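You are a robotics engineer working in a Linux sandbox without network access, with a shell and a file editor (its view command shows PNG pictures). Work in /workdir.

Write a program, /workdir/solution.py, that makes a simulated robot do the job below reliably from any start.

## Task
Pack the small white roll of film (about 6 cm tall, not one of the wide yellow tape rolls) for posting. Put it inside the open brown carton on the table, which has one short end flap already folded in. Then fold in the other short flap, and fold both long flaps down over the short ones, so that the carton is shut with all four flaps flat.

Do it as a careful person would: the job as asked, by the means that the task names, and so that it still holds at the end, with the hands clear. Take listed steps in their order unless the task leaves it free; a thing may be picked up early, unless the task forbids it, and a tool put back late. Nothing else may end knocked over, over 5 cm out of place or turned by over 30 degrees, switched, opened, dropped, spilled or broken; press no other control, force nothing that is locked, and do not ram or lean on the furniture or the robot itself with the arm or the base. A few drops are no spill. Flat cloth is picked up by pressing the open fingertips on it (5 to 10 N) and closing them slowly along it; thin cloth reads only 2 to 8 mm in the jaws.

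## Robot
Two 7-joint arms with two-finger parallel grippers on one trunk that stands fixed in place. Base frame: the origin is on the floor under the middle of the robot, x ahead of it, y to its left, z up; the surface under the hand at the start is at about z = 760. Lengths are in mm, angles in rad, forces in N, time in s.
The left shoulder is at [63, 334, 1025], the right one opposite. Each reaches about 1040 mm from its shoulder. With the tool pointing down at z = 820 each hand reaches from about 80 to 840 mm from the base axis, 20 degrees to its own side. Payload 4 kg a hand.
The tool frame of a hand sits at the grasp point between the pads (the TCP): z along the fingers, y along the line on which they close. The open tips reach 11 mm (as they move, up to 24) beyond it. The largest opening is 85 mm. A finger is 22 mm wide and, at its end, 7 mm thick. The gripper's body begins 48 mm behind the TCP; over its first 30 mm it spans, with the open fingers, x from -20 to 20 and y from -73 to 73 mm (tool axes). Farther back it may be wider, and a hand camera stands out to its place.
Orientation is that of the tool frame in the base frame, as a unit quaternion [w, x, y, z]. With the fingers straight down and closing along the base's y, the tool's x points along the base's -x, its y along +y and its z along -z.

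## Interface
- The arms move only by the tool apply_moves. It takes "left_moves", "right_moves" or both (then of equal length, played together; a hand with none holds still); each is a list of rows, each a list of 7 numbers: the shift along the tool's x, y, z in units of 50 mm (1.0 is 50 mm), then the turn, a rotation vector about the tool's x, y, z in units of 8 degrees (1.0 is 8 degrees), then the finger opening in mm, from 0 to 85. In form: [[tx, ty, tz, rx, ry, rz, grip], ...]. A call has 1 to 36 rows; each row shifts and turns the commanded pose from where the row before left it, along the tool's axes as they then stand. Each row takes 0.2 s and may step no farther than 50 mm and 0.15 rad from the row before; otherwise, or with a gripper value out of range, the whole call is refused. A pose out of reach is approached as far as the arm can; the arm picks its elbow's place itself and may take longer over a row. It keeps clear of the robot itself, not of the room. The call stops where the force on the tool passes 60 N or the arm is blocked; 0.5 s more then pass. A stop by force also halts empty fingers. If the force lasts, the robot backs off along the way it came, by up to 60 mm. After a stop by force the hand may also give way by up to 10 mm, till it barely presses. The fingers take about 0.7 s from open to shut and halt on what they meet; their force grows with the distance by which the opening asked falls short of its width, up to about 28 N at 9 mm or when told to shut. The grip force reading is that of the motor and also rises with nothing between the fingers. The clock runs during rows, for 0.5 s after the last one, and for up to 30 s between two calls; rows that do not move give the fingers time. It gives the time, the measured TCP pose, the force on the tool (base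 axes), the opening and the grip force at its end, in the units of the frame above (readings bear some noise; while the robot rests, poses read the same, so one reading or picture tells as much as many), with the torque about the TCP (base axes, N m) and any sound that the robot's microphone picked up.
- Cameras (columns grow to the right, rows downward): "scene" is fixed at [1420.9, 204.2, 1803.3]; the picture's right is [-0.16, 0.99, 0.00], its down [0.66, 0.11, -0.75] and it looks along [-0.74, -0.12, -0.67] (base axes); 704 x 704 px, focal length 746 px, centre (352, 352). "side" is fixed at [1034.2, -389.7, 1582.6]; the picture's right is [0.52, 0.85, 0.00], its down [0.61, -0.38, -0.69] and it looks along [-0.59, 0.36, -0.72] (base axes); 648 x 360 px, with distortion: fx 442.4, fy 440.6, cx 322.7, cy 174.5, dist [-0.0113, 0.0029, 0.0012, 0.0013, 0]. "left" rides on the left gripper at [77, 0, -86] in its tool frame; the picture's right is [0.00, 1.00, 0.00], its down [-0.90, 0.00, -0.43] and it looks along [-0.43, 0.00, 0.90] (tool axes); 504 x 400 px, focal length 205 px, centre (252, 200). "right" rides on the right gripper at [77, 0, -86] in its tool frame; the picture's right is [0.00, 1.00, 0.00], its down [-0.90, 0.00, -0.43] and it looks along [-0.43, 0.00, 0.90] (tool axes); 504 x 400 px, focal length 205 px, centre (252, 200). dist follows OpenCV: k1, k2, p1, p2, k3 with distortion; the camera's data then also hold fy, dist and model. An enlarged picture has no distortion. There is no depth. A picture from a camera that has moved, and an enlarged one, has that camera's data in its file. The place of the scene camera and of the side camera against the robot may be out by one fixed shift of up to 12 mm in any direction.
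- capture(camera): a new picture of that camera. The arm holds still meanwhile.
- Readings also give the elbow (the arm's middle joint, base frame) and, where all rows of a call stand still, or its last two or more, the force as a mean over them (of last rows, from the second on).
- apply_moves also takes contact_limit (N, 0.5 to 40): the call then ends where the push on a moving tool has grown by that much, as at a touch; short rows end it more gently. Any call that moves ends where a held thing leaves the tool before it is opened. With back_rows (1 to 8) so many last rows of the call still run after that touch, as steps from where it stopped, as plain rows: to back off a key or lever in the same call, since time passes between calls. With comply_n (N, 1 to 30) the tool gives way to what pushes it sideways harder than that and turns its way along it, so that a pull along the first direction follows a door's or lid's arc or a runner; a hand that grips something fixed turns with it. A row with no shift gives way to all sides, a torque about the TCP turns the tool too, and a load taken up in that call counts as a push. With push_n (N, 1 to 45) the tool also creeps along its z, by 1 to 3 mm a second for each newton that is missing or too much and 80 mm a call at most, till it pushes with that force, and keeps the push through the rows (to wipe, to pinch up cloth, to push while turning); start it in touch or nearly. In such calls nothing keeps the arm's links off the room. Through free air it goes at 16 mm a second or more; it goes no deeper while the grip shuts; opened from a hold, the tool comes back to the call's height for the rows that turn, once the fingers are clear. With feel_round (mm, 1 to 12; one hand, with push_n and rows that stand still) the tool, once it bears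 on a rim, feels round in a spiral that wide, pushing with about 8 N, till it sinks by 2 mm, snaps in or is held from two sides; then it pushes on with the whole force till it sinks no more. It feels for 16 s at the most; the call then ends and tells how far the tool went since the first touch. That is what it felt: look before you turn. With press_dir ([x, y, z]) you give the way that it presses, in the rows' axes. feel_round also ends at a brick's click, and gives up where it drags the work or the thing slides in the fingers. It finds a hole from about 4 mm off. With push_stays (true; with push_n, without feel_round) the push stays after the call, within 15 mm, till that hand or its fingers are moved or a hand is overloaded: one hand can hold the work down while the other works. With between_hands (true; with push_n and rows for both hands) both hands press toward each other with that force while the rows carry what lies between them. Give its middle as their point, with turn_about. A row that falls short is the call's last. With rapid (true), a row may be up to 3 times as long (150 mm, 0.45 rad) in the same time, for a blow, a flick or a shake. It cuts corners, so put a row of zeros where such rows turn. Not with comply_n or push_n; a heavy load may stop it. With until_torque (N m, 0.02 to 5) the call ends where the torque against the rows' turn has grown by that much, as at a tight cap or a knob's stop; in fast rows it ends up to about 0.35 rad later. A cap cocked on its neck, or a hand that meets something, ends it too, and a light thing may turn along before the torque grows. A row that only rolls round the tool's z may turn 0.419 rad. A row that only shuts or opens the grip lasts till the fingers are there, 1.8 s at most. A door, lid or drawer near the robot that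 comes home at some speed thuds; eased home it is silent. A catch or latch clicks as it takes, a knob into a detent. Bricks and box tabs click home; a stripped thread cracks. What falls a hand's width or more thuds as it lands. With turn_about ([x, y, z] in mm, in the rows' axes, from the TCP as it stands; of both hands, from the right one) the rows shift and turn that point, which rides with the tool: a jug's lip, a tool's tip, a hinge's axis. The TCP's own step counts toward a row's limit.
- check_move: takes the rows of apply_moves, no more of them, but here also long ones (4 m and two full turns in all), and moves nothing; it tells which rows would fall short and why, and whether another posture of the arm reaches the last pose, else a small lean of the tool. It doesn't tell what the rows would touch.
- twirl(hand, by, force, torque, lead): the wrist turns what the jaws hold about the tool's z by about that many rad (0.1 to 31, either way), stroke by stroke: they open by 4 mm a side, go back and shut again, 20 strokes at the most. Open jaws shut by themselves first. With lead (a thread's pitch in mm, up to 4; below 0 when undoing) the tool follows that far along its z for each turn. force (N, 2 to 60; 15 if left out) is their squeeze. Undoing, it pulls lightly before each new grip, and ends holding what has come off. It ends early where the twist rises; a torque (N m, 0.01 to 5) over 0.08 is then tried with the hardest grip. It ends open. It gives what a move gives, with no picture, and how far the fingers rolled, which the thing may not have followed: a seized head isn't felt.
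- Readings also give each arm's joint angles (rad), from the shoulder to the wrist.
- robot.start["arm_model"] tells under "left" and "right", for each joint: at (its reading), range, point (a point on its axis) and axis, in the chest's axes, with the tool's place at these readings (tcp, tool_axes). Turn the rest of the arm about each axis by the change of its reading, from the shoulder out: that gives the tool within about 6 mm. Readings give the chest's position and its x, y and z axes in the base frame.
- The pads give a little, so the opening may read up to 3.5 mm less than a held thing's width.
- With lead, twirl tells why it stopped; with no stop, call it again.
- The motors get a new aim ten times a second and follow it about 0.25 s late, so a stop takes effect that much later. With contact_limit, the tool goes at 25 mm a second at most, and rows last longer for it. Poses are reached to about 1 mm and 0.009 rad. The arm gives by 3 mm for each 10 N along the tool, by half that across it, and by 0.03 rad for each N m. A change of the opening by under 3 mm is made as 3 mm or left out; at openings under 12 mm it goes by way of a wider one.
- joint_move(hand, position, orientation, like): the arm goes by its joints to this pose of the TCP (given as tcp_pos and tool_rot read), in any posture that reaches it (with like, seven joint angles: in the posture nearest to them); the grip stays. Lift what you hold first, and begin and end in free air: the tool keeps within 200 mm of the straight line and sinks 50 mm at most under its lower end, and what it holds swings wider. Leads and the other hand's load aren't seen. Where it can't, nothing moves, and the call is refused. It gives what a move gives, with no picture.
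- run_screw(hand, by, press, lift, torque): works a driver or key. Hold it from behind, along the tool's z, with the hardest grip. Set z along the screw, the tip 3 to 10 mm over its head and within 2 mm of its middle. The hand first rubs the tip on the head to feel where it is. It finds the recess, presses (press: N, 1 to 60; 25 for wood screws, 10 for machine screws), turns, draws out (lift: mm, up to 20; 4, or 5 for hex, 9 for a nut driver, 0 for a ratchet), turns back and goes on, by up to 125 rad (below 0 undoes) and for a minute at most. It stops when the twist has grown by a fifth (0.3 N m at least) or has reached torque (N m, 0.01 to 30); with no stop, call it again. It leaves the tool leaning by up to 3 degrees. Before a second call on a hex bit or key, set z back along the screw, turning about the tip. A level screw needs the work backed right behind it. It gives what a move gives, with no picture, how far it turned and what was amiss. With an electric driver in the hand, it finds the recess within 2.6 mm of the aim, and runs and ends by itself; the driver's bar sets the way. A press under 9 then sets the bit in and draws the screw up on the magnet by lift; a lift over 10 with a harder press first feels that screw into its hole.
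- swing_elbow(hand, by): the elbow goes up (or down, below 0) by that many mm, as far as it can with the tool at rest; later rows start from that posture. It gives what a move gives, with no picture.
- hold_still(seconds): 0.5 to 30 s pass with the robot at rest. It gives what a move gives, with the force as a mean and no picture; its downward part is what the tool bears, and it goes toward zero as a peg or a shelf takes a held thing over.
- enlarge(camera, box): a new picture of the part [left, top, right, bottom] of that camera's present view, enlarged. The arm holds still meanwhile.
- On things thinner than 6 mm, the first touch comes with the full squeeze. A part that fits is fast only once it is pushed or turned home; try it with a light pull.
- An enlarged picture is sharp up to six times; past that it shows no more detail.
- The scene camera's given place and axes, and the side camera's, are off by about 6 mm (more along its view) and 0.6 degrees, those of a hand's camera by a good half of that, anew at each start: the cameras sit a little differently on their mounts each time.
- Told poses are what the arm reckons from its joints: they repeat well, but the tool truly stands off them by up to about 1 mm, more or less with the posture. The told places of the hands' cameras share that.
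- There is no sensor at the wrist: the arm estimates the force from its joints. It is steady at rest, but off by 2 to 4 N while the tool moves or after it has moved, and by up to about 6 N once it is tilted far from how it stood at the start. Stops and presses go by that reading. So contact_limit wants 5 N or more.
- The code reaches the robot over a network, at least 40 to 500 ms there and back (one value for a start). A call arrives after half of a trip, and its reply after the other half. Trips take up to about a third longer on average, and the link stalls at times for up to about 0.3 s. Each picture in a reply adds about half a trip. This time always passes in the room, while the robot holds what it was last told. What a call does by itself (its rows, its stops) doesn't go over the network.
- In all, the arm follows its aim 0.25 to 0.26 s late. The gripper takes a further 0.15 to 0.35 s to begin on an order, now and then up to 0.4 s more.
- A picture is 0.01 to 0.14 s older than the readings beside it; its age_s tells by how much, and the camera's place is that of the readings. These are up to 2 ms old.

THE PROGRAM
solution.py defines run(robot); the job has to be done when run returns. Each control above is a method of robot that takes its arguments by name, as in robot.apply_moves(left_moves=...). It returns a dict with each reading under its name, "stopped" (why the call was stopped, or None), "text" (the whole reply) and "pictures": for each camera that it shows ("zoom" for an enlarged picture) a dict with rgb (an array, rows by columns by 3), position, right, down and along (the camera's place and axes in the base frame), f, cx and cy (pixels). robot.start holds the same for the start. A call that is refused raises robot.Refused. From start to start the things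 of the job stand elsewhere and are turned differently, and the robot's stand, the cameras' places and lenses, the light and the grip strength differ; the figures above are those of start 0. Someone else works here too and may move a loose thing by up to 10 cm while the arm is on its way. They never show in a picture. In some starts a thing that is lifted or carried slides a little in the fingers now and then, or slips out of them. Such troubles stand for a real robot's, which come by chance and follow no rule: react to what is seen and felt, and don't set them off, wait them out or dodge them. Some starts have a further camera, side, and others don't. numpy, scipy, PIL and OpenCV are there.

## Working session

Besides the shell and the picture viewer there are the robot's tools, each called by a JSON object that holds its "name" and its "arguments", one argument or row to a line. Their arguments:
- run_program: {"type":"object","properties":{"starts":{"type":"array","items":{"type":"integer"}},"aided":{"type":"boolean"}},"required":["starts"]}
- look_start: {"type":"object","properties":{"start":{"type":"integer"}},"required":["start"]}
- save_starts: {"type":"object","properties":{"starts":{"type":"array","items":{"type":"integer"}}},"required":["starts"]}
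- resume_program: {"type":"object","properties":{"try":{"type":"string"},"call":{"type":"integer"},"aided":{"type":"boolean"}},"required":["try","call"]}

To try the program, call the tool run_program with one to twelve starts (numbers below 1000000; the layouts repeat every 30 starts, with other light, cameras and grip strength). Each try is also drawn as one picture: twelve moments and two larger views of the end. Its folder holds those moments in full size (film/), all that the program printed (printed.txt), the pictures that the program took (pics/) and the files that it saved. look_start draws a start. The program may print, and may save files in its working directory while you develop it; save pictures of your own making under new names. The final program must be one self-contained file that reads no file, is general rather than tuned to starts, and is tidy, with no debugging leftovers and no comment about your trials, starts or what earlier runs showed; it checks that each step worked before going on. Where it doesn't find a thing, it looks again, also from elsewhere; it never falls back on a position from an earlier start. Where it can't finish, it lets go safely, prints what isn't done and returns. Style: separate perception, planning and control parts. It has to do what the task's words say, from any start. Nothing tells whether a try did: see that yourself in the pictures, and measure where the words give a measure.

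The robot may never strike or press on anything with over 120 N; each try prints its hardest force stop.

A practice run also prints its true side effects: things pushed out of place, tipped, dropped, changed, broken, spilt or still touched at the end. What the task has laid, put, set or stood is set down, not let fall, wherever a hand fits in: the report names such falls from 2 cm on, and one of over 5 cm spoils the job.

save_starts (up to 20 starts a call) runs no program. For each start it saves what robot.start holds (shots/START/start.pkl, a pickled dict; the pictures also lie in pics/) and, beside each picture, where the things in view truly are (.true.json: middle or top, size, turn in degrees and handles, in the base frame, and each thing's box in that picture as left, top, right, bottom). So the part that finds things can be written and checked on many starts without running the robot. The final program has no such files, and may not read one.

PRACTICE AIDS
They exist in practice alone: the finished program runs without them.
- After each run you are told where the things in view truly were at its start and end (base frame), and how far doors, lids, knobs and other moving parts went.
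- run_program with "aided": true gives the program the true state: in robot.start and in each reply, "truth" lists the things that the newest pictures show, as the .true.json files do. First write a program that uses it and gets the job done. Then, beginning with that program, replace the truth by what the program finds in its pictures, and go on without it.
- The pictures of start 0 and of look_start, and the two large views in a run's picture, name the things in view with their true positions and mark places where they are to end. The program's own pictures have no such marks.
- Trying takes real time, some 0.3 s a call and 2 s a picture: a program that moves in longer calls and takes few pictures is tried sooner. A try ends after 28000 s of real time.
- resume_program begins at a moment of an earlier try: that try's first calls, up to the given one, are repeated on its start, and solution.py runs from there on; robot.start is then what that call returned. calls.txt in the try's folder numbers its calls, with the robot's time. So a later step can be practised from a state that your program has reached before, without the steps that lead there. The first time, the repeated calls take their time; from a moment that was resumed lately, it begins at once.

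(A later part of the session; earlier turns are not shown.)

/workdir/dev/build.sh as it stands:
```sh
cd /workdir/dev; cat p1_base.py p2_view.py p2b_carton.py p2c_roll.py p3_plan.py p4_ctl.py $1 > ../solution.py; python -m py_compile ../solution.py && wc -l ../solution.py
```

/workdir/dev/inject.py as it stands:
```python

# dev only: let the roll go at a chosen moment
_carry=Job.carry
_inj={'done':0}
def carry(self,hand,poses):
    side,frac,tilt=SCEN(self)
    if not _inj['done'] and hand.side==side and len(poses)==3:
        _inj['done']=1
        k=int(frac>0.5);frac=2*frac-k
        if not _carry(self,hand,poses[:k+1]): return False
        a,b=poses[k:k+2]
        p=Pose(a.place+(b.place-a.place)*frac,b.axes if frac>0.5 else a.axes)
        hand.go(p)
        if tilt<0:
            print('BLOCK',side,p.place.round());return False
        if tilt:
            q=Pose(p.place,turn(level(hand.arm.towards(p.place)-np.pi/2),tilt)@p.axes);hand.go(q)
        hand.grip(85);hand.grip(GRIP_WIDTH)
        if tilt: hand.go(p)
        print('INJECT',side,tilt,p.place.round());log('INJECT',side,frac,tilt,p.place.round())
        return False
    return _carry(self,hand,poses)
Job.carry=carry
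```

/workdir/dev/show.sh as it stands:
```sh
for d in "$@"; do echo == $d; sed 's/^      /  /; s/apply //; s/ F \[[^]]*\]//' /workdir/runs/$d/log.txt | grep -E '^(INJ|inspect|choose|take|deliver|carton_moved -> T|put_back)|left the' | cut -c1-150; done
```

```bash
cd /workdir; sed -n 900,1324p solution.py
```

```text
    def follow(self, poses, step=30.0, **options):
        """Go through poses along straight lines; returns why the hand was stopped, or None."""
        rows, here = [], self.pose
        for goal in poses:
            twist = Rotation.from_matrix(here.axes.T @ goal.axes).as_rotvec()
            count = int(max(np.linalg.norm(goal.place - here.place) / step, np.linalg.norm(twist) / 0.11)) + 1
            shift, axes = (goal.place - here.place) / count, here.axes
            for _ in range(count):
                rows.append([*map(float, shift @ axes / 50), *map(float, np.degrees(twist) / 8 / count), self.opening])
                axes = axes @ turn(twist, 1 / count)
            here = goal
        return self._apply(rows, **options)

    def go(self, pose, step=30.0):
        """Go to a pose through free air; returns whether the hand got there."""
        stopped = self.follow([pose], step)
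        if not stopped and not self.is_at(pose, 4) and self.is_at(pose, 25):
            stopped = self.follow([pose], 10)
        return not stopped and self.is_at(pose, 7)

    def feel(self, pose, step=5.0):
        """Go slowly towards a pose; returns whether something stopped the hand on the way.

        The force reading drifts, so a stop counts only if a second push gets no farther.
        """
        stopped_at = None
        for _ in range(6):
            if not self.follow([pose], step, contact_limit=7.0):
                return False
            if stopped_at is not None and np.linalg.norm(self.pose.place - stopped_at) < 3:
                break
            stopped_at, step = self.pose.place, 2.0
        return True

    def grip(self, opening):
        self.opening = float(opening)
        self._apply([[0.0] * 6 + [self.opening]] * 3)

    def rise(self, z=TRAVEL_Z):
        """Go straight up, as far towards z as the arm reaches."""
        way = [pose for pose in heights(self.pose, z, 12)[1:] if self.arm.slack(pose) > -0.1]
        if way and self.pose.place[2] < z - 10:
            self.follow(way[-1:])

    def travel(self, pose):
        """Take the empty hand to a pose by way of the travelling height, with the elbow up."""
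        if self.is_at(pose, 4):
            return
        self.rise()
        above = pose.at_height(max(pose.place[2], TRAVEL_Z))
        if self.arm.slack(above) < -0.05:
            above = look_pose(self.arm, at_height(pose.place, TABLE_Z), 420) or rest_pose(self.arm)
        x, y, z, w = Rotation.from_matrix(above.axes).as_quat().tolist()
        try:
            self.readings.update(self.robot.joint_move(hand=self.side, position=above.place.tolist(),
                                                       orientation=[w, x, y, z], like=self.arm.joints(above).tolist()))
        except self.robot.Refused:
            self.go(above)
        if not self.is_at(above, 25) or not (self.is_at(pose, 4) or self.go(pose)):
            raise Unfinished(f"the {self.side} hand did not get to {pose.place.round()}")

    def rest(self):
        if not self.is_at(rest_pose(self.arm), 25):
            self.travel(rest_pose(self.arm))


class Hands:
    """Both hands; one works while the other rests."""

    def __init__(self, robot):
        readings = dict(robot.start)
        self.both = [Hand(robot, readings, side) for side in HANDS]

    def other(self, hand):
        return self.both[hand is self.both[0]]

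    def nearest_first(self, point):
        return sorted(self.both, key=lambda hand: apart(hand.arm.shoulder, point))

    def bring(self, hand, pose):
        self.other(hand).rest()
        hand.travel(pose)

    def rest(self):
        for hand in sorted(self.both, key=lambda hand: -abs(hand.pose.place[1])):
            hand.rest()


# ======================================================================================
# Control: looking for things
# ======================================================================================

SURE_MATCH, LIKELY_MATCH = 0.5, 0.42
SURE_INSIDE = 0.35          # less will do inside the carton, where nothing else is pale
SEARCH_FEET = (TABLE_Z, TABLE_Z + 38, TABLE_Z + 75)     # the roll may rest on the table or on other things


class Scout:
    """Takes the cameras to where they are needed, and keeps track of the carton."""

    def __init__(self, robot, hands):
        self.robot, self.hands = robot, hands
        self.fixed_cameras = [name for name in ("scene", "side") if name in robot.start["pictures"]]
        self.carton = None
        self.doubted = None

    def far_views(self):
        self.hands.rest()
        return [View(self.robot.capture(camera=name)["pictures"][name]) for name in self.fixed_cameras]

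    def hand_over(self, point, distance):
        """Bring the nearest hand's camera over a point; returns that hand, or None if none gets there."""
        for hand in self.hands.nearest_first(point):
            pose = look_pose(hand.arm, point, distance)
            if pose is not None:
                self.hands.bring(hand, pose)
                if hand.opening != OPEN_WIDTH:
                    hand.grip(OPEN_WIDTH)
                return hand
        return None

    def sweep(self):
        """Views of the whole table within reach, each with the point that it looks at."""
        for y, x in product((0, 300, -300, 600, -600), (480, 780)):
            point = np.array([x, y, TABLE_Z])
            hand = self.hand_over(point, 430)
            if hand is not None:
                yield point, hand.view()

    def carton_guesses(self, far_views):
        if self.carton is not None:
            yield self.carton
        angles = (self.carton or Carton(0, 0, 0)).angles
        for view in chain(far_views, (view for _, view in self.sweep())):
            guess = search_carton(view, angles)
            if guess is not None and carton_match(view, guess) > 0.7:
                yield guess

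    def locate_carton(self):
        """Find where the carton stands and how its flaps are."""
        far_views = self.far_views()
        for guess in self.carton_guesses(far_views):
            for _ in range(2):
                hand = self.hand_over(guess.point(z=Carton.TOP), 420)
                seen = hand and measure_carton(guess, hand.view(), far_views)
                if seen is None:
                    break
                if apart(seen.point(), guess.point()) < 50:
                    self.carton = seen
                    return
                guess = seen
        raise Unfinished("the carton was not found")

    def carton_moved(self, hand):
        """Whether a hand over the carton sees it elsewhere; an alarm that measuring disproved is not repeated."""
        disproved = self.doubted is not None and self.carton.shift_from(self.doubted) < 12
        moved = not disproved and shows_elsewhere(hand.view(), self.carton)
        self.doubted = self.carton if moved else None
        return moved

    def inspect(self, point, radius):
        """Look for the roll near a point, closely and from two sides; returns the match and the roll."""
        hand = self.hand_over(at_height(point, TABLE_Z + 30), 320)
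        if hand is None:
            return 0.0, None
        first = hand.view()
        fits = search_roll(first, point, radius, SEARCH_FEET, count=3)[:8]
        if not fits or fits[0][0] < 0.3:
            return 0.0, None
        hand.go(second_look(hand.arm, hand.pose, fits[0][1], self.carton))
        second = hand.view()
        fits += search_roll(second, point, radius, SEARCH_FEET, count=3)[:8]
        return best_of_pair([first, second], [roll for _, roll in fits], self.carton)

    def roll_leads(self, last_seen):
        """Places where the roll may be, each with how far off it may be; the likeliest first."""
        if last_seen is not None:
            yield last_seen, 160
        fits = [fit for view in self.far_views() for fit in search_roll(view, np.array([450.0, 0, 0]), 750)]
        for match, roll in sorted(fits, key=lambda fit: -fit[0])[:5]:
            if match > 0.36:
                yield roll.centre, 100
        yield self.carton.point(-50), 130
        for point, view in self.sweep():
            for match, roll in search_roll(view, point, 220)[:2]:
                if match > 0.4:
                    yield roll.centre, 70

    def find_roll(self, last_seen=None):
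        """The roll, or None if it shows nowhere."""
        best_match, best = LIKELY_MATCH, None
        for point, radius in self.roll_leads(last_seen):
            match, roll = self.inspect(point, radius)
            if match > SURE_MATCH or (match > SURE_INSIDE and self.carton.holds(roll)):
                return roll
            if match > best_match:
                best_match, best = match, roll
        return best

    def relay_spots(self):
        """Lists of bare spots between the arms, each from another viewpoint."""
        for x, y in ((600, -40), (780, -120), (450, 40)):
            point = np.array([x, y, TABLE_Z])
            hand = self.hand_over(point, 430)
            if hand is not None:
                yield bare_spots(hand.view(), point, self.carton)


# ======================================================================================
# Control: the job
# ======================================================================================

HOVER = 55.0                # the last stretch down to the roll, or with it, is made by feel


class Job:
    """Packs the roll and folds the flaps, checking each step and doing it again where it failed."""

    def __init__(self, robot):
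        self.robot = robot
        self.hands = Hands(robot)
        self.scout = Scout(robot, self.hands)
        self.failed_grasps = []
        self.lost_at = None
        self.trail = []
        self.packed = False

    @property
    def carton(self):
        return self.scout.carton

    def choose_grasp(self, roll):
        """A hand, its grasp, and the spot by way of which the roll goes (None: straight in); None if there is no way.

        Straight in comes first; but once a grasp has failed, the nearest hand does, as it comes down most steeply.
        """
        failed = [grasp for grasp in self.failed_grasps if apart(grasp.place, roll.centre) < 30]
        packers, nearest = self.hands.nearest_first(self.carton.point()), self.hands.nearest_first(roll.centre)
        ways = [(hand, True) for hand in packers] + [(hand, False) for hand in nearest if not self.packed]
        for hand, straight in sorted(ways, key=lambda way: bool(failed) and way[0] is not nearest[0]):
            if straight:
                plans = [(plan_packing(hand.arm, roll, self.carton, failed), None)]
            else:
                plans = (plan_relay(hand.arm, packers[0].arm, roll, spots, self.carton, failed)
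                         for spots in self.scout.relay_spots())
            for grasp, spot in plans:
                if grasp is not None:
                    return hand, grasp, spot
        return None

    def take(self, hand, roll, axes):
        """Close in on the roll by sight and grip it; returns the roll as gripped, or None.

        Losing sight of it ends the approach, unless it was lost and found again in this very place.
        Between the fingers only a standing roll can be made out, since a lying one mirrors the dark hand.
        """
        def grasp(gap=0.0):
            return grasp_pose(settled(roll, self.carton), axes).shifted(UP * gap)

        shaded = self.lost_at is not None and apart(self.lost_at, roll.centre) < 12
        self.lost_at, views = roll.centre, []
        self.hands.bring(hand, grasp(170))
        hand.grip(OPEN_WIDTH)
        for gap in (HOVER + 10, HOVER):
            views.append(hand.view())
            roll = track_roll(views, roll) or (roll if shaded else None)
            if roll is None or not hand.go(grasp(gap)):
                return None
        hand.feel(grasp())
        if roll.stands and not shaded:
            now = track_roll([hand.view()], roll)
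            if now is None or apart(now.centre, roll.centre) > 9:
                return None
        self.lost_at = None
        if hand.is_at(grasp(), spare_depth(roll, axes)):
            hand.grip(GRIP_WIDTH)
        if not hand.holds_roll:
            self.failed_grasps.append(grasp())
            return None
        self.trail = [hand.pose.shifted(UP * HOVER)]
        return settled(roll, self.carton)

    def carry(self, hand, poses):
        """Take the held roll through poses; returns whether it got through them, still held."""
        for pose in poses:
            for _ in range(3):
                arrived = hand.go(pose, step=22)
                if not arrived:
                    hand.grip(GRIP_WIDTH)
                if arrived or not hand.holds_roll or hand.push > 20:
                    break
            if not (arrived and hand.holds_roll):
                return False
            self.trail.append(pose)
        return True

    def set_down(self, hand, z):
        """Lower the hand till the roll bears on what is below, near z, and let go; returns whether that worked."""
        touched = hand.feel(hand.pose.at_height(z - 25), step=3)
        hand.grip(GRIP_WIDTH)
        if not (touched and hand.holds_roll):
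            return False
        hand.grip(RELEASE_WIDTH)
        hand.go(hand.pose.shifted(UP * 70), step=15)
        return True

    def deliver(self, hand, roll, spot):
        """Bring the held roll to a spot or, with none, into the carton; returns whether it was set down there."""
        grasp = hand.pose
        goal = (plan_into_carton(hand.arm, grasp, roll, self.carton, least_room=10) if spot is None
                else plan_onto_table(hand.arm, grasp, roll, spot, self.carton, least_room=15))
        way = goal and plan_carry(hand.arm, grasp, goal, self.carton)
        over_goal = way and self.carry(hand, way) and (spot is not None or not self.scout.carton_moved(hand))
        if over_goal and self.carry(hand, [goal.shifted(UP * HOVER)]) and self.set_down(hand, goal.place[2]):
            return True
        if hand.holds_roll:
            print("The roll could not be set down as planned; putting it back.")
            self.failed_grasps.append(grasp)
            self.put_back(hand)
        else:
            print("The roll slipped out of the fingers; looking for it again.")
        return False

    def put_back(self, hand):
        """Take the held roll back the way it came, as far as that way is free, and set it down."""
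        self.carry(hand, self.trail[::-1])
        self.trail = self.trail[:1]
        if hand.holds_roll and not self.set_down(hand, self.trail[0].place[2] - HOVER) and hand.holds_roll:
            raise Unfinished("there was nothing to set the roll on")

    def pack_roll(self):
        """Bring the roll into the carton; one that fell in is set down afresh, if a hand fits round it."""
        self.scout.locate_carton()
        last_seen, delivered, tries_inside = None, False, 0
        for _ in range(16):
            roll = self.scout.find_roll(last_seen)
            if roll is None:
                self.account_for_roll(last_seen)
                return
            self.packed = self.carton.holds(roll)
            tries_inside += self.packed
            done = self.packed and (delivered or tries_inside > 3)
            plan = None if done else self.choose_grasp(settled(roll, self.carton))
            if plan is None:
                break
            hand, grasp, spot = plan
            held = self.take(hand, roll, grasp.axes)
            if held is None:
                print("The roll was not gripped where it had been seen; looking for it again.")
                last_seen, delivered = roll.centre, False
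                hand.grip(OPEN_WIDTH)
                continue
            self.packed = False
            delivered = self.deliver(hand, held, spot)
            last_seen = hand.pose.place
            if not delivered:
                self.scout.locate_carton()
        if not self.packed:
            raise Unfinished("the roll could not be brought into the carton")

    def account_for_roll(self, last_seen):
        """A roll that shows nowhere can only be under the folded flap if it was last within the carton's walls."""
        self.packed = last_seen is not None and self.carton.opens_under(last_seen)
        if not self.packed:
            raise Unfinished("the roll of film was not found")
        print("The roll went into the carton and is nowhere outside it; the folded flap hides it.")

    def fold(self, name):
        """Push a flap over and press it home; the height of the touch tells how flat it lies."""
        for hand in self.hands.nearest_first(self.carton.point()):
            stroke = plan_fold(hand.arm, self.carton, name)
            if stroke is not None:
                break
        else:
            raise Unfinished(f"no hand can reach the {name}")
        hand.grip(0)
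        self.hands.bring(hand, stroke[0].at_height(TRAVEL_Z))
        if self.scout.carton_moved(hand) or hand.feel(stroke[0]):
            return
        if hand.follow(stroke[1:], step=5, contact_limit=15.0):
            return
        home = fingertip_on(self.carton.flap(name), FLAT, stroke[-1].axes, PRESS_RADIUS)
        if hand.feel(home.shifted(-UP * 12), step=2):
            rise = max(hand.pose.place[2] - home.place[2], 0.0)
            self.scout.carton = self.carton.folded(name, FLAT + rise / PRESS_RADIUS)

    def flaps_up(self):
        return [name for name in (SHUT_END, OPEN_END, SIDE_A, SIDE_B) if not self.carton.is_flat(name)]

    def shut_carton(self):
        for _ in range(9):
            self.scout.locate_carton()
            flaps = self.flaps_up()
            if not flaps:
                return
            if flaps[0] in (SHUT_END, OPEN_END) and not {SIDE_A, SIDE_B} <= set(flaps):
                raise Unfinished("a long flap is down while a short one is not")
            self.fold(flaps[0])
        raise Unfinished("the flaps did not stay flat")

    def not_done(self):
        left = [] if self.packed else ["put the roll into the carton"]
        return left + ["fold the " + name for name in (self.flaps_up() if self.carton else (OPEN_END, SIDE_A, SIDE_B))]

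    def withdraw(self):
        """Set down what is still held, and take the hands clear."""
        for hand in self.hands.both:
            if hand.holds_roll:
                self.put_back(hand)
        self.hands.rest()


def run(robot):
    job = Job(robot)
    try:
        job.pack_roll()
        job.shut_carton()
        print("The roll is packed and the carton is shut.")
    except (Unfinished, robot.Refused) as trouble:
        print(f"Stopped: {trouble}. Not done: {'; '.join(job.not_done())}.")
    try:
        job.withdraw()
    except (Unfinished, robot.Refused) as trouble:
        print(f"The hands could not be taken clear: {trouble}.")
```

```bash
cd /workdir/dev; cat spy.py; cat > scen3.py <<'EOF'
def SCEN(job):
    k=int(job.robot.start['pictures']['scene']['rgb'].sum())
    r=np.random.default_rng(k)
    if r.random()<0.6: return 'left',r.uniform(0.1,1.0),-1
    return 'right',r.uniform(0.0,1.0),-1
EOF
sh build.sh "spy.py inject.py scen3.py"; awk 'length>120' /workdir/solution.py | head; ls /workdir/runs | tail -20
```

```text
import pickle,builtins,time as _time
_log=open('log.txt','w')
def log(*a): builtins.print(*a,file=_log,flush=True)
np.set_printoptions(precision=1,suppress=True,linewidth=200)
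def _fmt(o):
    if isinstance(o,Roll): return f"Roll{o.centre}{'S' if o.stands else 'L%d'%np.degrees(bearing(o.axis))}"
    if isinstance(o,Carton): return f"Carton({o.x:.0f},{o.y:.0f},{np.degrees(o.yaw):.0f},{np.degrees(list(o.angles.values())).round()})"
    if isinstance(o,Pose): return f"Pose{o.place.round()}lean{np.degrees(np.arccos(-o.axes[2,2].clip(-1,1))):.0f}"
    if isinstance(o,Hand): return o.side
    if isinstance(o,(list,tuple)): return '['+', '.join(_fmt(x) for x in o[:4])+']'
    if isinstance(o,float): return f'{o:.2f}'
    return str(o)
_tag=['start']
def _wrap(owner,name):
    f=getattr(owner,name) if owner else globals()[name]
    def g(*a,**k):
        t=_time.process_time()
        if owner: _tag.append(name)
        try: r=f(*a,**k)
        finally:
            if owner: _tag.pop()
        log(f'{name} -> {_fmt(r)} ({_time.process_time()-t:.1f}s)');return r
    if owner: setattr(owner,name,g)
    else: globals()[name]=g
for _n in('measure_carton','search_roll','best_of_pair','track_roll','bare_spots','plan_fold'): _wrap(None,_n)
for _n in('carton_moved','inspect','find_roll','locate_carton'): _wrap(Scout,_n)
for _n in('choose_grasp','take','deliver','set_down','fold','put_back'): _wrap(Job,_n)
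class Spy:
    def __init__(s,r): s.r=r;s.start=r.start;s.Refused=r.Refused;s.truth={};s.n=0;s.w={};s.data=[];s.note(r.start,'start',{})
    def note(s,o,name,kw):
        now={t['name']:t for t in o.get('truth',[]) or []};s.truth.update(now)
        r=now.get('white film roll');s.w.update({h:o[h+'_width'] for h in HANDS if h+'_width' in o})
        if name in('apply_moves','joint_move'):
            h=kw.get('hand') or ('left' if 'left_moves' in kw else 'right')
            log('     ',s.n,name[:5],o['time_s'],h,o[h+'_tcp_pos'],'w',o[h+'_width'],o[h+'_finger_force'],'F',o[h+'_force'],(r['centre'],r['tilt']) if r else '',(o['stopped'] or '')[:70],[l[:80] for l in o['text'].split('\n') if not l.startswith(('left','right','chest','time','stopped'))] or '')
        for c,p in (o.get('pictures') or {}).items():
            if name=='capture': log('     ',s.n,'pic',c,len(s.data),(r['centre'],r['tilt'],r['yaw']) if r else '')
            s.data.append(dict(n=s.n,cam=kw.get('camera',c),pic={**p,'rgb':cv2.imencode('.png',p['rgb'])[1]},truth=dict(s.truth),fresh=list(now),tag=_tag[-1],width=s.w.get(c)))
    def __getattr__(s,name):
        def f(**kw):
            s.n+=1;o=getattr(s.r,name)(**kw);s.note(o,name,kw);return o
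        return f
_run=run
def run(robot):
    robot=Spy(robot)
    try: _run(robot)
    finally:
        with open('data.pkl','wb') as f: pickle.dump(robot.data,f)
1401 ../solution.py
    if isinstance(o,Carton): return f"Carton({o.x:.0f},{o.y:.0f},{np.degrees(o.yaw):.0f},{np.degrees(list(o.angles.values())).round()})"
    def __init__(s,r): s.r=r;s.start=r.start;s.Refused=r.Refused;s.truth={};s.n=0;s.w={};s.data=[];s.note(r.start,'start',{})
            log('     ',s.n,name[:5],o['time_s'],h,o[h+'_tcp_pos'],'w',o[h+'_width'],o[h+'_finger_force'],'F',o[h+'_force'],(r['centre'],r['tilt']) if r else '',(o['stopped'] or '')[:70],[l[:80] for l in o['text'].split('\n') if not l.startswith(('left','right','chest','time','stopped'))] or '')
            s.data.append(dict(n=s.n,cam=kw.get('camera',c),pic={**p,'rgb':cv2.imencode('.png',p['rgb'])[1]},truth=dict(s.truth),fresh=list(now),tag=_tag[-1],width=s.w.get(c)))
019_start126
019_start127
019_start128
019_start129
020_start106
020_start114
020_start123
022_start114
023_start50
023_start51
023_start52
023_start53
023_start54
023_start55
023_start56
023_start57
023_start58
023_start59
023_start95
023_start96
```

{"name": "run_program", "arguments": {
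  "starts": [1,7,12,24,36,50,55,96],
  "aided": true
}}

```text
start 1: the program ran to its end; ended at 368 s after 163 calls; force stops 0; side effects: none; picture: runs/024_start1/film.png
truly, at the start (base frame, mm): white film roll middle [778.0, 315.0, 792.0], turned -90.0 degrees; mailer carton middle [646.0, -229.0, 796.0], turned 13.0 degrees; mailer carton left flap middle [491.0, -266.0, 893.0], turned to 7.0 degrees (shut -90.0, open 60.0); mailer carton front flap middle [675.0, -354.0, 897.0], turned to 6.0 degrees (shut -90.0, open 60.0); mailer carton back flap middle [617.0, -106.0, 898.0], turned to 4.0 degrees (shut -90.0, open 60.0); dispatch pad middle [470.0, 30.0, 764.0], turned -94.0 degrees; amber parcel tape middle [418.0, 229.0, 782.0], turned -90.0 degrees; shipping label middle [605.0, 15.0, 761.0], its own corners [[564.0, -48.0, 761.0], [640.0, -52.0, 761.0], [646.0, 78.0, 761.0], [570.0, 82.0, 761.0]], 100% lying open; mat grip pack middle [563.0, 201.0, 776.0], turned -93.0 degrees; black divider board middle [572.0, 297.0, 835.0], turned -112.0 degrees; mailer carton right flap middle [735.0, -208.0, 832.0], turned to -90.0 degrees (shut -90.0, open 60.0); mat grip pack middle [561.0, 246.0, 776.0], turned -93.0 degrees; mat grip pack middle [569.0, 245.0, 768.0], turned -93.0 degrees; black grip box middle [597.0, 267.0, 797.0], turned -93.0 degrees
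truly, at the end (base frame, mm): white film roll middle [590.0, -240.0, 797.0], turned -119.0 degrees; mailer carton middle [646.0, -229.0, 796.0], turned 13.0 degrees; mailer carton left flap middle [558.0, -250.0, 832.0], turned to -90.0 degrees (shut -90.0, open 60.0); mailer carton front flap middle [660.0, -289.0, 837.0], turned to -90.0 degrees (shut -90.0, open 60.0); mailer carton back flap middle [632.0, -169.0, 837.0], turned to -90.0 degrees (shut -90.0, open 60.0)
truly, parts that move: mailer carton left flap turns from -90 (shut) to 60 (open) degrees: 7 at the start, -90 to 7 on the way, -90 at the end; mailer carton front flap turns from -90 (shut) to 60 (open) degrees: 6 at the start, -90 to 6.1 on the way, -90 at the end; mailer carton back flap turns from -90 (shut) to 60 (open) degrees: 4 at the start, -90 to 4 on the way, -90 at the end; mailer carton right flap turns from -90 (shut) to 60 (open) degrees: -90 at the start, -90 to -90 on the way, -90 at the end; stapler arm turns from 0 (shut) to 9 (open) degrees: -0 at the start, -0 to -0 on the way, -0 at the end; parcel scale tare button slides from 0 (shut) to 2 (open) mm: -0 at the start, -0 to -0 on the way, -0 at the end
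BLOCK left [780. 208. 919.]
The roll could not be set down as planned; putting it back.
The roll is packed and the carton is shut.

start 7: the program ran to its end; ended at 450 s after 195 calls; force stops 0; side effects: none; picture: runs/024_start7/film.png
truly, at the start (base frame, mm): white film roll middle [878.0, 215.0, 792.0], turned -90.0 degrees; mailer carton middle [715.0, -527.0, 796.0], turned -52.0 degrees; mailer carton left flap middle [617.0, -401.0, 893.0], turned to 7.0 degrees (shut -90.0, open 60.0); mailer carton front flap middle [614.0, -606.0, 897.0], turned to 6.0 degrees (shut -90.0, open 60.0); mailer carton back flap middle [814.0, -449.0, 898.0], turned to 4.0 degrees (shut -90.0, open 60.0)
truly, at the end (base frame, mm): white film roll middle [660.0, -460.0, 797.0], turned -104.0 degrees; mailer carton middle [715.0, -527.0, 796.0], turned -52.0 degrees; mailer carton left flap middle [659.0, -455.0, 832.0], turned to -90.0 degrees (shut -90.0, open 60.0); mailer carton front flap middle [667.0, -565.0, 837.0], turned to -90.0 degrees (shut -90.0, open 60.0); mailer carton back flap middle [764.0, -489.0, 837.0], turned to -90.0 degrees (shut -90.0, open 60.0)
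truly, parts that move: mailer carton left flap turns from -90 (shut) to 60 (open) degrees: 7 at the start, -90 to 7 on the way, -90 at the end; mailer carton front flap turns from -90 (shut) to 60 (open) degrees: 6 at the start, -90 to 6.1 on the way, -90 at the end; mailer carton back flap turns from -90 (shut) to 60 (open) degrees: 4 at the start, -90 to 4 on the way, -90 at the end; mailer carton right flap turns from -90 (shut) to 60 (open) degrees: -90 at the start, -90 to -90 on the way, -90 at the end; stapler arm turns from 0 (shut) to 9 (open) degrees: -0 at the start, -0 to -0 on the way, -0 at the end; parcel scale tare button slides from 0 (shut) to 2 (open) mm: -0 at the start, -0 to -0 on the way, -0 at the end
BLOCK left [789.  20. 917.]
The roll could not be set down as planned; putting it back.
The roll slipped out of the fingers; looking for it again.
The roll is packed and the carton is shut.

start 12: the program ran to its end; ended at 395 s after 189 calls; force stops 0; side effects: none; picture: runs/024_start12/film.png
truly, at the start (base frame, mm): white film roll middle [846.0, 243.0, 792.0], turned -176.0 degrees; mailer carton middle [582.0, -485.0, 796.0], turned -78.0 degrees; mailer carton left flap middle [549.0, -329.0, 893.0], turned to 7.0 degrees (shut -90.0, open 60.0); mailer carton front flap middle [456.0, -512.0, 897.0], turned to 6.0 degrees (shut -90.0, open 60.0); mailer carton back flap middle [705.0, -459.0, 898.0], turned to 4.0 degrees (shut -90.0, open 60.0); dispatch pad middle [520.0, -20.0, 764.0], turned -94.0 degrees; amber parcel tape middle [468.0, 179.0, 782.0], turned -90.0 degrees; shipping label middle [655.0, -35.0, 761.0], its own corners [[614.0, -98.0, 761.0], [690.0, -102.0, 761.0], [696.0, 28.0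, 761.0], [620.0, 32.0, 761.0]], 100% lying open; mat grip pack middle [613.0, 151.0, 776.0], turned -93.0 degrees; black divider board middle [622.0, 247.0, 835.0], turned -112.0 degrees
truly, at the end (base frame, mm): white film roll middle [568.0, -429.0, 797.0], turned 117.0 degrees; mailer carton middle [582.0, -485.0, 796.0], turned -78.0 degrees; mailer carton left flap middle [563.0, -396.0, 832.0], turned to -90.0 degrees (shut -90.0, open 60.0); mailer carton front flap middle [522.0, -498.0, 837.0], turned to -90.0 degrees (shut -90.0, open 60.0); mailer carton back flap middle [642.0, -472.0, 837.0], turned to -90.0 degrees (shut -90.0, open 60.0)
truly, parts that move: mailer carton left flap turns from -90 (shut) to 60 (open) degrees: 7 at the start, -90 to 7 on the way, -90 at the end; mailer carton front flap turns from -90 (shut) to 60 (open) degrees: 6 at the start, -90 to 6.1 on the way, -90 at the end; mailer carton back flap turns from -90 (shut) to 60 (open) degrees: 4 at the start, -90 to 4 on the way, -90 at the end; mailer carton right flap turns from -90 (shut) to 60 (open) degrees: -90 at the start, -90 to -90 on the way, -90 at the end; top drawer unit drawer slides from 0 (shut) to 455 (open) mm: 0 at the start, 0 to 0 on the way, 0 at the end; stapler arm turns from 0 (shut) to 9 (open) degrees: -0 at the start, -0 to -0 on the way, -0 at the end; parcel scale tare button slides from 0 (shut) to 2 (open) mm: -0 at the start, -0 to -0 on the way, -0 at the end
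The roll slipped out of the fingers; looking for it again.
The roll slipped out of the fingers; looking for it again.
BLOCK right [ 591. -366. 1042.]
The roll could not be set down as planned; putting it back.
The roll is packed and the carton is shut.

start 24: the program ran to its end; ended at 340 s after 157 calls; force stops 0; side effects: none; picture: runs/024_start24/film.png
truly, at the start (base frame, mm): white film roll middle [878.0, 265.0, 792.0], turned -90.0 degrees; mailer carton middle [677.0, -464.0, 796.0], turned 11.0 degrees; mailer carton left flap middle [521.0, -496.0, 893.0], turned to 7.0 degrees (shut -90.0, open 60.0); mailer carton front flap middle [702.0, -590.0, 897.0], turned to 6.0 degrees (shut -90.0, open 60.0); mailer carton back flap middle [652.0, -340.0, 898.0], turned to 4.0 degrees (shut -90.0, open 60.0)
truly, at the end (base frame, mm): white film roll middle [621.0, -480.0, 797.0], turned -74.0 degrees; mailer carton middle [677.0, -464.0, 796.0], turned 11.0 degrees; mailer carton left flap middle [588.0, -482.0, 832.0], turned to -90.0 degrees (shut -90.0, open 60.0); mailer carton front flap middle [689.0, -524.0, 837.0], turned to -90.0 degrees (shut -90.0, open 60.0); mailer carton back flap middle [665.0, -404.0, 837.0], turned to -90.0 degrees (shut -90.0, open 60.0)
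truly, parts that move: mailer carton left flap turns from -90 (shut) to 60 (open) degrees: 7 at the start, -90 to 7 on the way, -90 at the end; mailer carton front flap turns from -90 (shut) to 60 (open) degrees: 6 at the start, -90 to 6.1 on the way, -90 at the end; mailer carton back flap turns from -90 (shut) to 60 (open) degrees: 4 at the start, -90 to 4 on the way, -90 at the end; mailer carton right flap turns from -90 (shut) to 60 (open) degrees: -90 at the start, -90 to -90 on the way, -90 at the end; stapler arm turns from 0 (shut) to 9 (open) degrees: -0 at the start, -0 to -0 on the way, -0 at the end
BLOCK right [ 594. -115. 1057.]
The roll could not be set down as planned; putting it back.
The roll is packed and the carton is shut.

start 36: the program ran to its end; ended at 359 s after 160 calls; force stops 0; side effects: none; picture: runs/024_start36/film.png
truly, at the start (base frame, mm): white film roll middle [828.0, 215.0, 792.0], turned -90.0 degrees; mailer carton middle [575.0, -354.0, 796.0], turned 165.0 degrees; mailer carton left flap middle [729.0, -396.0, 893.0], turned to 7.0 degrees (shut -90.0, open 60.0); mailer carton front flap middle [609.0, -230.0, 897.0], turned to 6.0 degrees (shut -90.0, open 60.0); mailer carton back flap middle [542.0, -476.0, 898.0], turned to 4.0 degrees (shut -90.0, open 60.0); dispatch pad middle [520.0, -70.0, 764.0], turned -94.0 degrees; mat grip pack middle [613.0, 101.0, 776.0], turned -93.0 degrees; shipping label middle [655.0, -85.0, 761.0], its own corners [[614.0, -148.0, 761.0], [690.0, -152.0, 761.0], [696.0, -22.0, 761.0], [620.0, -18.0, 761.0]], 100% lying open; mailer carton right flap middle [487.0, -330.0, 832.0], turned to -90.0 degrees (shut -90.0, open 60.0); mat grip pack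 middle [609.0, 101.0, 768.0], turned -93.0 degrees; amber parcel tape middle [468.0, 129.0, 782.0], turned -90.0 degrees; black divider board middle [622.0, 197.0, 835.0], turned -112.0 degrees; mat grip pack middle [611.0, 146.0, 776.0], turned -93.0 degrees; mat grip pack middle [619.0, 145.0, 768.0], turned -93.0 degrees; black grip box middle [647.0, 167.0, 797.0], turned -93.0 degrees; mat grip pack middle [621.0, 190.0, 776.0], turned -93.0 degrees
truly, at the end (base frame, mm): white film roll middle [598.0, -386.0, 797.0], turned -88.0 degrees; mailer carton middle [575.0, -354.0, 796.0], turned 165.0 degrees; mailer carton left flap middle [663.0, -378.0, 832.0], turned to -90.0 degrees (shut -90.0, open 60.0); mailer carton front flap middle [591.0, -295.0, 837.0], turned to -90.0 degrees (shut -90.0, open 60.0); mailer carton back flap middle [559.0, -413.0, 837.0], turned to -90.0 degrees (shut -90.0, open 60.0)
truly, parts that move: mailer carton left flap turns from -90 (shut) to 60 (open) degrees: 7 at the start, -90 to 7 on the way, -90 at the end; mailer carton front flap turns from -90 (shut) to 60 (open) degrees: 6 at the start, -90 to 6.1 on the way, -90 at the end; mailer carton back flap turns from -90 (shut) to 60 (open) degrees: 4 at the start, -90 to 4 on the way, -90 at the end; mailer carton right flap turns from -90 (shut) to 60 (open) degrees: -90 at the start, -90 to -90 on the way, -90 at the end; stapler arm turns from 0 (shut) to 9 (open) degrees: -0 at the start, -0 to -0 on the way, -0 at the end; parcel scale tare button slides from 0 (shut) to 2 (open) mm: -0 at the start, -0 to -0 on the way, -0 at the end
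BLOCK right [ 594. -285. 1058.]
The roll could not be set down as planned; putting it back.
The roll is packed and the carton is shut.

start 50: the program ran to its end; ended at 326 s after 158 calls; force stops 0; side effects: none; picture: runs/024_start50/film.png
truly, at the start (base frame, mm): white film roll middle [778.0, 215.0, 792.0], turned -90.0 degrees; mailer carton middle [490.0, -364.0, 796.0], turned 114.0 degrees; mailer carton left flap middle [554.0, -510.0, 893.0], turned to 7.0 degrees (shut -90.0, open 60.0); mailer carton front flap middle [608.0, -312.0, 897.0], turned to 6.0 degrees (shut -90.0, open 60.0); mailer carton back flap middle [374.0, -415.0, 898.0], turned to 4.0 degrees (shut -90.0, open 60.0); dispatch pad middle [470.0, -70.0, 764.0], turned -94.0 degrees; shipping label middle [605.0, -85.0, 761.0], its own corners [[564.0, -148.0, 761.0], [640.0, -152.0, 761.0], [646.0, -22.0, 761.0], [570.0, -18.0, 761.0]], 100% lying open; mat grip pack middle [563.0, 101.0, 776.0], turned -93.0 degrees; mat grip pack middle [559.0, 101.0, 768.0], turned -93.0 degrees; black divider board middle [572.0, 197.0, 835.0], turned -111.0 degrees; mailer carton right flap middle [453.0, -281.0, 832.0], turned to -90.0 degrees (shut -90.0, open 60.0); mat grip pack middle [561.0, 146.0, 776.0], turned -93.0 degrees; mat grip pack middle [569.0, 145.0, 768.0], turned -93.0 degrees; amber parcel tape middle [418.0, 129.0, 782.0], turned -90.0 degrees; black grip box middle [597.0, 167.0, 797.0], turned -93.0 degrees; orange crayon marker middle [659.0, 156.0, 774.0], turned 177.0 degrees
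truly, at the end (base frame, mm): white film roll middle [492.0, -428.0, 797.0], turned -123.0 degrees; mailer carton middle [490.0, -364.0, 796.0], turned 114.0 degrees; mailer carton left flap middle [527.0, -447.0, 832.0], turned to -90.0 degrees (shut -90.0, open 60.0); mailer carton front flap middle [546.0, -339.0, 837.0], turned to -90.0 degrees (shut -90.0, open 60.0); mailer carton back flap middle [434.0, -389.0, 837.0], turned to -90.0 degrees (shut -90.0, open 60.0)
truly, parts that move: mailer carton left flap turns from -90 (shut) to 60 (open) degrees: 7 at the start, -90 to 7 on the way, -90 at the end; mailer carton front flap turns from -90 (shut) to 60 (open) degrees: 6 at the start, -90 to 6.1 on the way, -90 at the end; mailer carton back flap turns from -90 (shut) to 60 (open) degrees: 4 at the start, -90 to 4 on the way, -90 at the end; mailer carton right flap turns from -90 (shut) to 60 (open) degrees: -90 at the start, -90 to -90 on the way, -90 at the end; stapler arm turns from 0 (shut) to 9 (open) degrees: -0 at the start, -0 to -0 on the way, -0 at the end
BLOCK right [ 486. -170.  923.]
The roll could not be set down as planned; putting it back.
The roll is packed and the carton is shut.

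start 55: the program ran to its end; ended at 354 s after 163 calls; force stops 0; side effects: none; picture: runs/024_start55/film.png
truly, at the start (base frame, mm): white film roll middle [778.0, 315.0, 792.0], turned -90.0 degrees; mailer carton middle [650.0, -279.0, 796.0], turned -65.0 degrees; mailer carton left flap middle [584.0, -134.0, 893.0], turned to 7.0 degrees (shut -90.0, open 60.0); mailer carton front flap middle [533.0, -333.0, 897.0], turned to 6.0 degrees (shut -90.0, open 60.0); mailer carton back flap middle [765.0, -227.0, 898.0], turned to 4.0 degrees (shut -90.0, open 60.0); mailer carton right flap middle [688.0, -362.0, 832.0], turned to -90.0 degrees (shut -90.0, open 60.0); dispatch pad middle [470.0, 30.0, 764.0], turned -94.0 degrees; shipping label middle [605.0, 15.0, 761.0], its own corners [[564.0, -48.0, 761.0], [640.0, -52.0, 761.0], [646.0, 78.0, 761.0], [570.0, 82.0, 761.0]], 100% lying open; amber parcel tape middle [418.0, 229.0, 782.0], turned -90.0 degrees; mat grip pack middle [563.0, 201.0, 776.0], turned -93.0 degrees; black divider board middle [572.0, 297.0, 835.0], turned -112.0 degrees
truly, at the end (base frame, mm): white film roll middle [623.0, -230.0, 797.0], turned 175.0 degrees; mailer carton middle [650.0, -279.0, 796.0], turned -65.0 degrees; mailer carton left flap middle [612.0, -196.0, 832.0], turned to -90.0 degrees (shut -90.0, open 60.0); mailer carton front flap middle [594.0, -305.0, 837.0], turned to -90.0 degrees (shut -90.0, open 60.0); mailer carton back flap middle [706.0, -254.0, 837.0], turned to -90.0 degrees (shut -90.0, open 60.0)
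truly, parts that move: mailer carton left flap turns from -90 (shut) to 60 (open) degrees: 7 at the start, -90 to 7 on the way, -90 at the end; mailer carton front flap turns from -90 (shut) to 60 (open) degrees: 6 at the start, -90 to 6.1 on the way, -90 at the end; mailer carton back flap turns from -90 (shut) to 60 (open) degrees: 4 at the start, -90 to 4 on the way, -90 at the end; mailer carton right flap turns from -90 (shut) to 60 (open) degrees: -90 at the start, -90 to -90 on the way, -90 at the end; stapler arm turns from 0 (shut) to 9 (open) degrees: -0 at the start, -0 to -0 on the way, -0 at the end
BLOCK left [778. 174. 916.]
The roll could not be set down as planned; putting it back.
The roll is packed and the carton is shut.

start 96: the program ran to its end; ended at 358 s after 162 calls; force stops 0; side effects: none; picture: runs/024_start96/film.png
truly, at the start (base frame, mm): white film roll middle [828.0, 215.0, 792.0], turned -90.0 degrees; mailer carton middle [575.0, -354.0, 796.0], turned 165.0 degrees; mailer carton left flap middle [729.0, -396.0, 893.0], turned to 7.0 degrees (shut -90.0, open 60.0); mailer carton front flap middle [609.0, -230.0, 897.0], turned to 6.0 degrees (shut -90.0, open 60.0); mailer carton back flap middle [542.0, -476.0, 898.0], turned to 4.0 degrees (shut -90.0, open 60.0); mailer carton right flap middle [487.0, -330.0, 832.0], turned to -90.0 degrees (shut -90.0, open 60.0); dispatch pad middle [520.0, -70.0, 764.0], turned -94.0 degrees; amber parcel tape middle [468.0, 129.0, 782.0], turned -90.0 degrees
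truly, at the end (base frame, mm): white film roll middle [602.0, -387.0, 797.0], turned -88.0 degrees; mailer carton middle [575.0, -354.0, 796.0], turned 165.0 degrees; mailer carton left flap middle [663.0, -378.0, 832.0], turned to -90.0 degrees (shut -90.0, open 60.0); mailer carton front flap middle [591.0, -295.0, 837.0], turned to -90.0 degrees (shut -90.0, open 60.0); mailer carton back flap middle [559.0, -413.0, 837.0], turned to -90.0 degrees (shut -90.0, open 60.0)
truly, parts that move: mailer carton left flap turns from -90 (shut) to 60 (open) degrees: 7 at the start, -90 to 7 on the way, -90 at the end; mailer carton front flap turns from -90 (shut) to 60 (open) degrees: 6 at the start, -90 to 6.1 on the way, -90 at the end; mailer carton back flap turns from -90 (shut) to 60 (open) degrees: 4 at the start, -90 to 4 on the way, -90 at the end; mailer carton right flap turns from -90 (shut) to 60 (open) degrees: -90 at the start, -90 to -90 on the way, -90 at the end; stapler arm turns from 0 (shut) to 9 (open) degrees: -0 at the start, -0 to -0 on the way, -0 at the end; parcel scale tare button slides from 0 (shut) to 2 (open) mm: -0 at the start, -0 to -0 on the way, -0 at the end
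BLOCK left [769.  59. 917.]
The roll could not be set down as planned; putting it back.
The roll is packed and the carton is shut.
```

```bash
cd /workdir; sh dev/show.sh 024_start7 024_start12; grep -n -B6 -A3 'left the\|leaves' runs/024_start12/log.txt | cut -c1-220 | head -80
```

```text
== 024_start7
inspect -> [0.75, Roll[879.3 215.5 796.1]S] (3.2s)
choose_grasp -> [left, Pose[879. 216. 807.]lean32, [575. -65. 760.]] (0.6s)
take -> Roll[879.3 215.  792. ]S (0.6s)
put_back -> None (0.0s)
deliver -> False (0.1s)
inspect -> [0.75, Roll[880.2 216.9 796.4]S] (3.6s)
choose_grasp -> [left, Pose[880. 217. 807.]lean48, [575. -65. 760.]] (0.5s)
take -> Roll[878.7 216.7 792. ]S (0.6s)
  70 167.6 left [878.1, 216.9, 886.0] w 40.0 0.0 ([881.0, 215.0, 792.0], 0) stopped in row 5 (left hand): the held thing left the tool; the comman 
deliver -> False (0.0s)
inspect -> [0.75, Roll[882.8 215.1 795.7]S] (4.0s)
choose_grasp -> [left, Pose[883. 215. 807.]lean48, [575. -65. 760.]] (0.5s)
take -> Roll[880.8 215.  792. ]S (0.6s)
deliver -> True (0.0s)
inspect -> [0.71, Roll[578.8 -63.7 805.4]S] (5.0s)
choose_grasp -> [right, Pose[579. -64. 807.]lean0, None] (0.3s)
take -> Roll[580.5 -62.6 792. ]S (0.6s)
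deliver -> True (0.4s)
inspect -> [0.57, Roll[ 664.8 -460.1  805.5]S] (1.9s)
== 024_start12
inspect -> [0.63, Roll[844.3 241.3 774. ]S] (2.9s)
choose_grasp -> [left, Pose[844. 241. 807.]lean24, [ 640. -150.  760.]] (0.6s)
take -> Roll[845.2 240.  792. ]S (0.7s)
  30 73.7 left [846.0, 240.7, 914.7] w 40.3 0.0 ([845.0, 234.0, 792.0], 0) stopped in row 6 (left hand): the held thing left the tool; the comman 
deliver -> False (0.0s)
inspect -> [0.67, Roll[842.3 232.1 773.7]S] (4.1s)
choose_grasp -> [left, Pose[842. 232. 807.]lean24, [ 640. -150.  760.]] (0.6s)
take -> Roll[843.9 231.5 792. ]S (0.6s)
  63 139.4 left [639.9, -150.0, 864.2] w 40.6 0.2 ([640.0, -151.0, 791.0], 0) stopped in row 3 (left hand): the held thing left the tool; the comman [
deliver -> False (0.0s)
inspect -> [0.70, Roll[ 638.9 -152.1  782.4]S] (5.4s)
choose_grasp -> [right, Pose[ 639. -152.  807.]lean0, None] (0.4s)
take -> Roll[ 637.  -153.2  792. ]S (0.6s)
put_back -> None (0.0s)
deliver -> False (0.3s)
inspect -> [0.69, Roll[ 639.  -152.3  783.8]S] (6.0s)
choose_grasp -> [right, Pose[ 639. -152.  807.]lean0, None] (0.4s)
take -> Roll[ 635.9 -150.1  792. ]S (0.6s)
deliver -> True (0.5s)
inspect -> [0.73, Roll[ 566.6 -429.8  791.3]S] (1.7s)
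39-      26 apply 66.5 left [845.4, 240.2, 863.1] w 85.1 0.1 F [-1.0, -0.2, 0.8] ([846.0, 243.0, 792.0], 0)  
40-      27 apply 69.5 left [845.1, 240.5, 805.6] w 85.1 0.0 F [0.3, 0.0, 2.1] ([846.0, 243.0, 792.0], 0)  
41-      28 pic left 14 ([846.0, 243.0, 792.0], 0, -176.0)
42-track_roll -> Roll[845.7 239.9 775.9]S (0.2s)
43-      29 apply 71.8 left [845.2, 240.5, 805.8] w 57.9 40.8 F [0.2, 0.0, 2.0] ([846.0, 241.0, 792.0], 0)  
44-take -> Roll[845.2 240.  792. ]S (0.7s)
45:      30 apply 73.7 left [846.0, 240.7, 914.7] w 40.3 0.0 F [0.0, 1.4, -0.1] ([845.0, 234.0, 792.0], 0) stopped in row 6 (left hand): the held thing left the tool; the comman 
46-      31 apply 74.9 left [846.0, 240.6, 915.2] w 40.3 0.1 F [-0.1, 1.5, 0.2] ([845.0, 234.0, 792.0], 0)  
47-deliver -> False (0.0s)
48-      32 apply 76.3 left [845.6, 240.7, 1019.1] w 40.3 0.1 F [-1.9, -0.1, 0.4] ([845.0, 234.0, 792.0], 0)  
--
86-track_roll -> Roll[844.2 231.1 776.4]S (0.2s)
87-      59 apply 130.7 left [844.1, 231.0, 806.2] w 57.3 40.5 F [0.2, 0.6, 3.3] ([845.0, 231.0, 792.0], 0)  
88-take -> Roll[843.9 231.5 792. ]S (0.6s)
89-      60 apply 132.6 left [844.5, 231.4, 916.2] w 57.3 40.4 F [-0.4, 0.6, -1.9] ([845.0, 232.0, 902.0], 0)  
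90-      61 apply 135.6 left [797.4, -22.5, 915.5] w 57.0 40.9 F [-0.4, 0.7, -0.9] ([797.0, -22.0, 901.0], 0)  
91-      62 apply 138.2 left [640.0, -151.2, 917.0] w 57.0 40.7 F [-0.5, -0.1, -1.1] ([640.0, -151.0, 903.0], 0)  
92:      63 apply 139.4 left [639.9, -150.0, 864.2] w 40.6 0.2 F [-0.3, 1.2, 3.3] ([640.0, -151.0, 791.0], 0) stopped in row 3 (left hand): the held thing left the tool; the comman ['heard: thud']
93-      64 apply 140.7 left [639.8, -150.0, 863.9] w 40.6 0.1 F [-0.2, 0.9, 3.0] ([640.0, -151.0, 791.0], 0)  
94-deliver -> False (0.0s)
95-      65 apply 142.9 left [639.4, -149.9, 1079.9] w 40.6 0.1 F [0.5, -0.2, 1.7] ([640.0, -151.0, 791.0], 0)  
```

View /workdir/runs/024_start12/film.png

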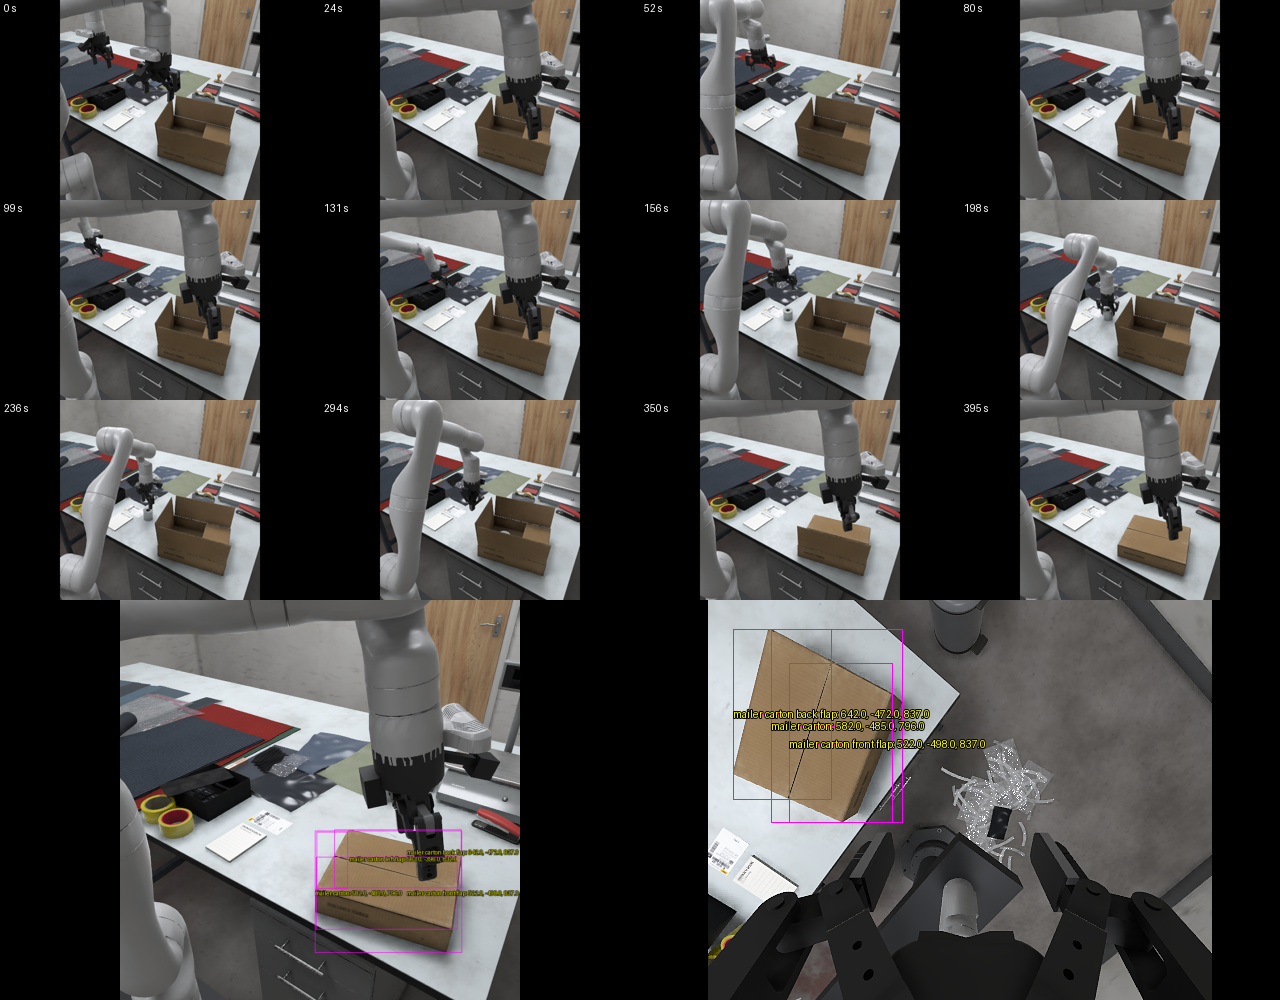

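```bash
cd /workdir/dev; sh build.sh "spy.py inject.py scen2.py"
```

```text
1401 ../solution.py
```

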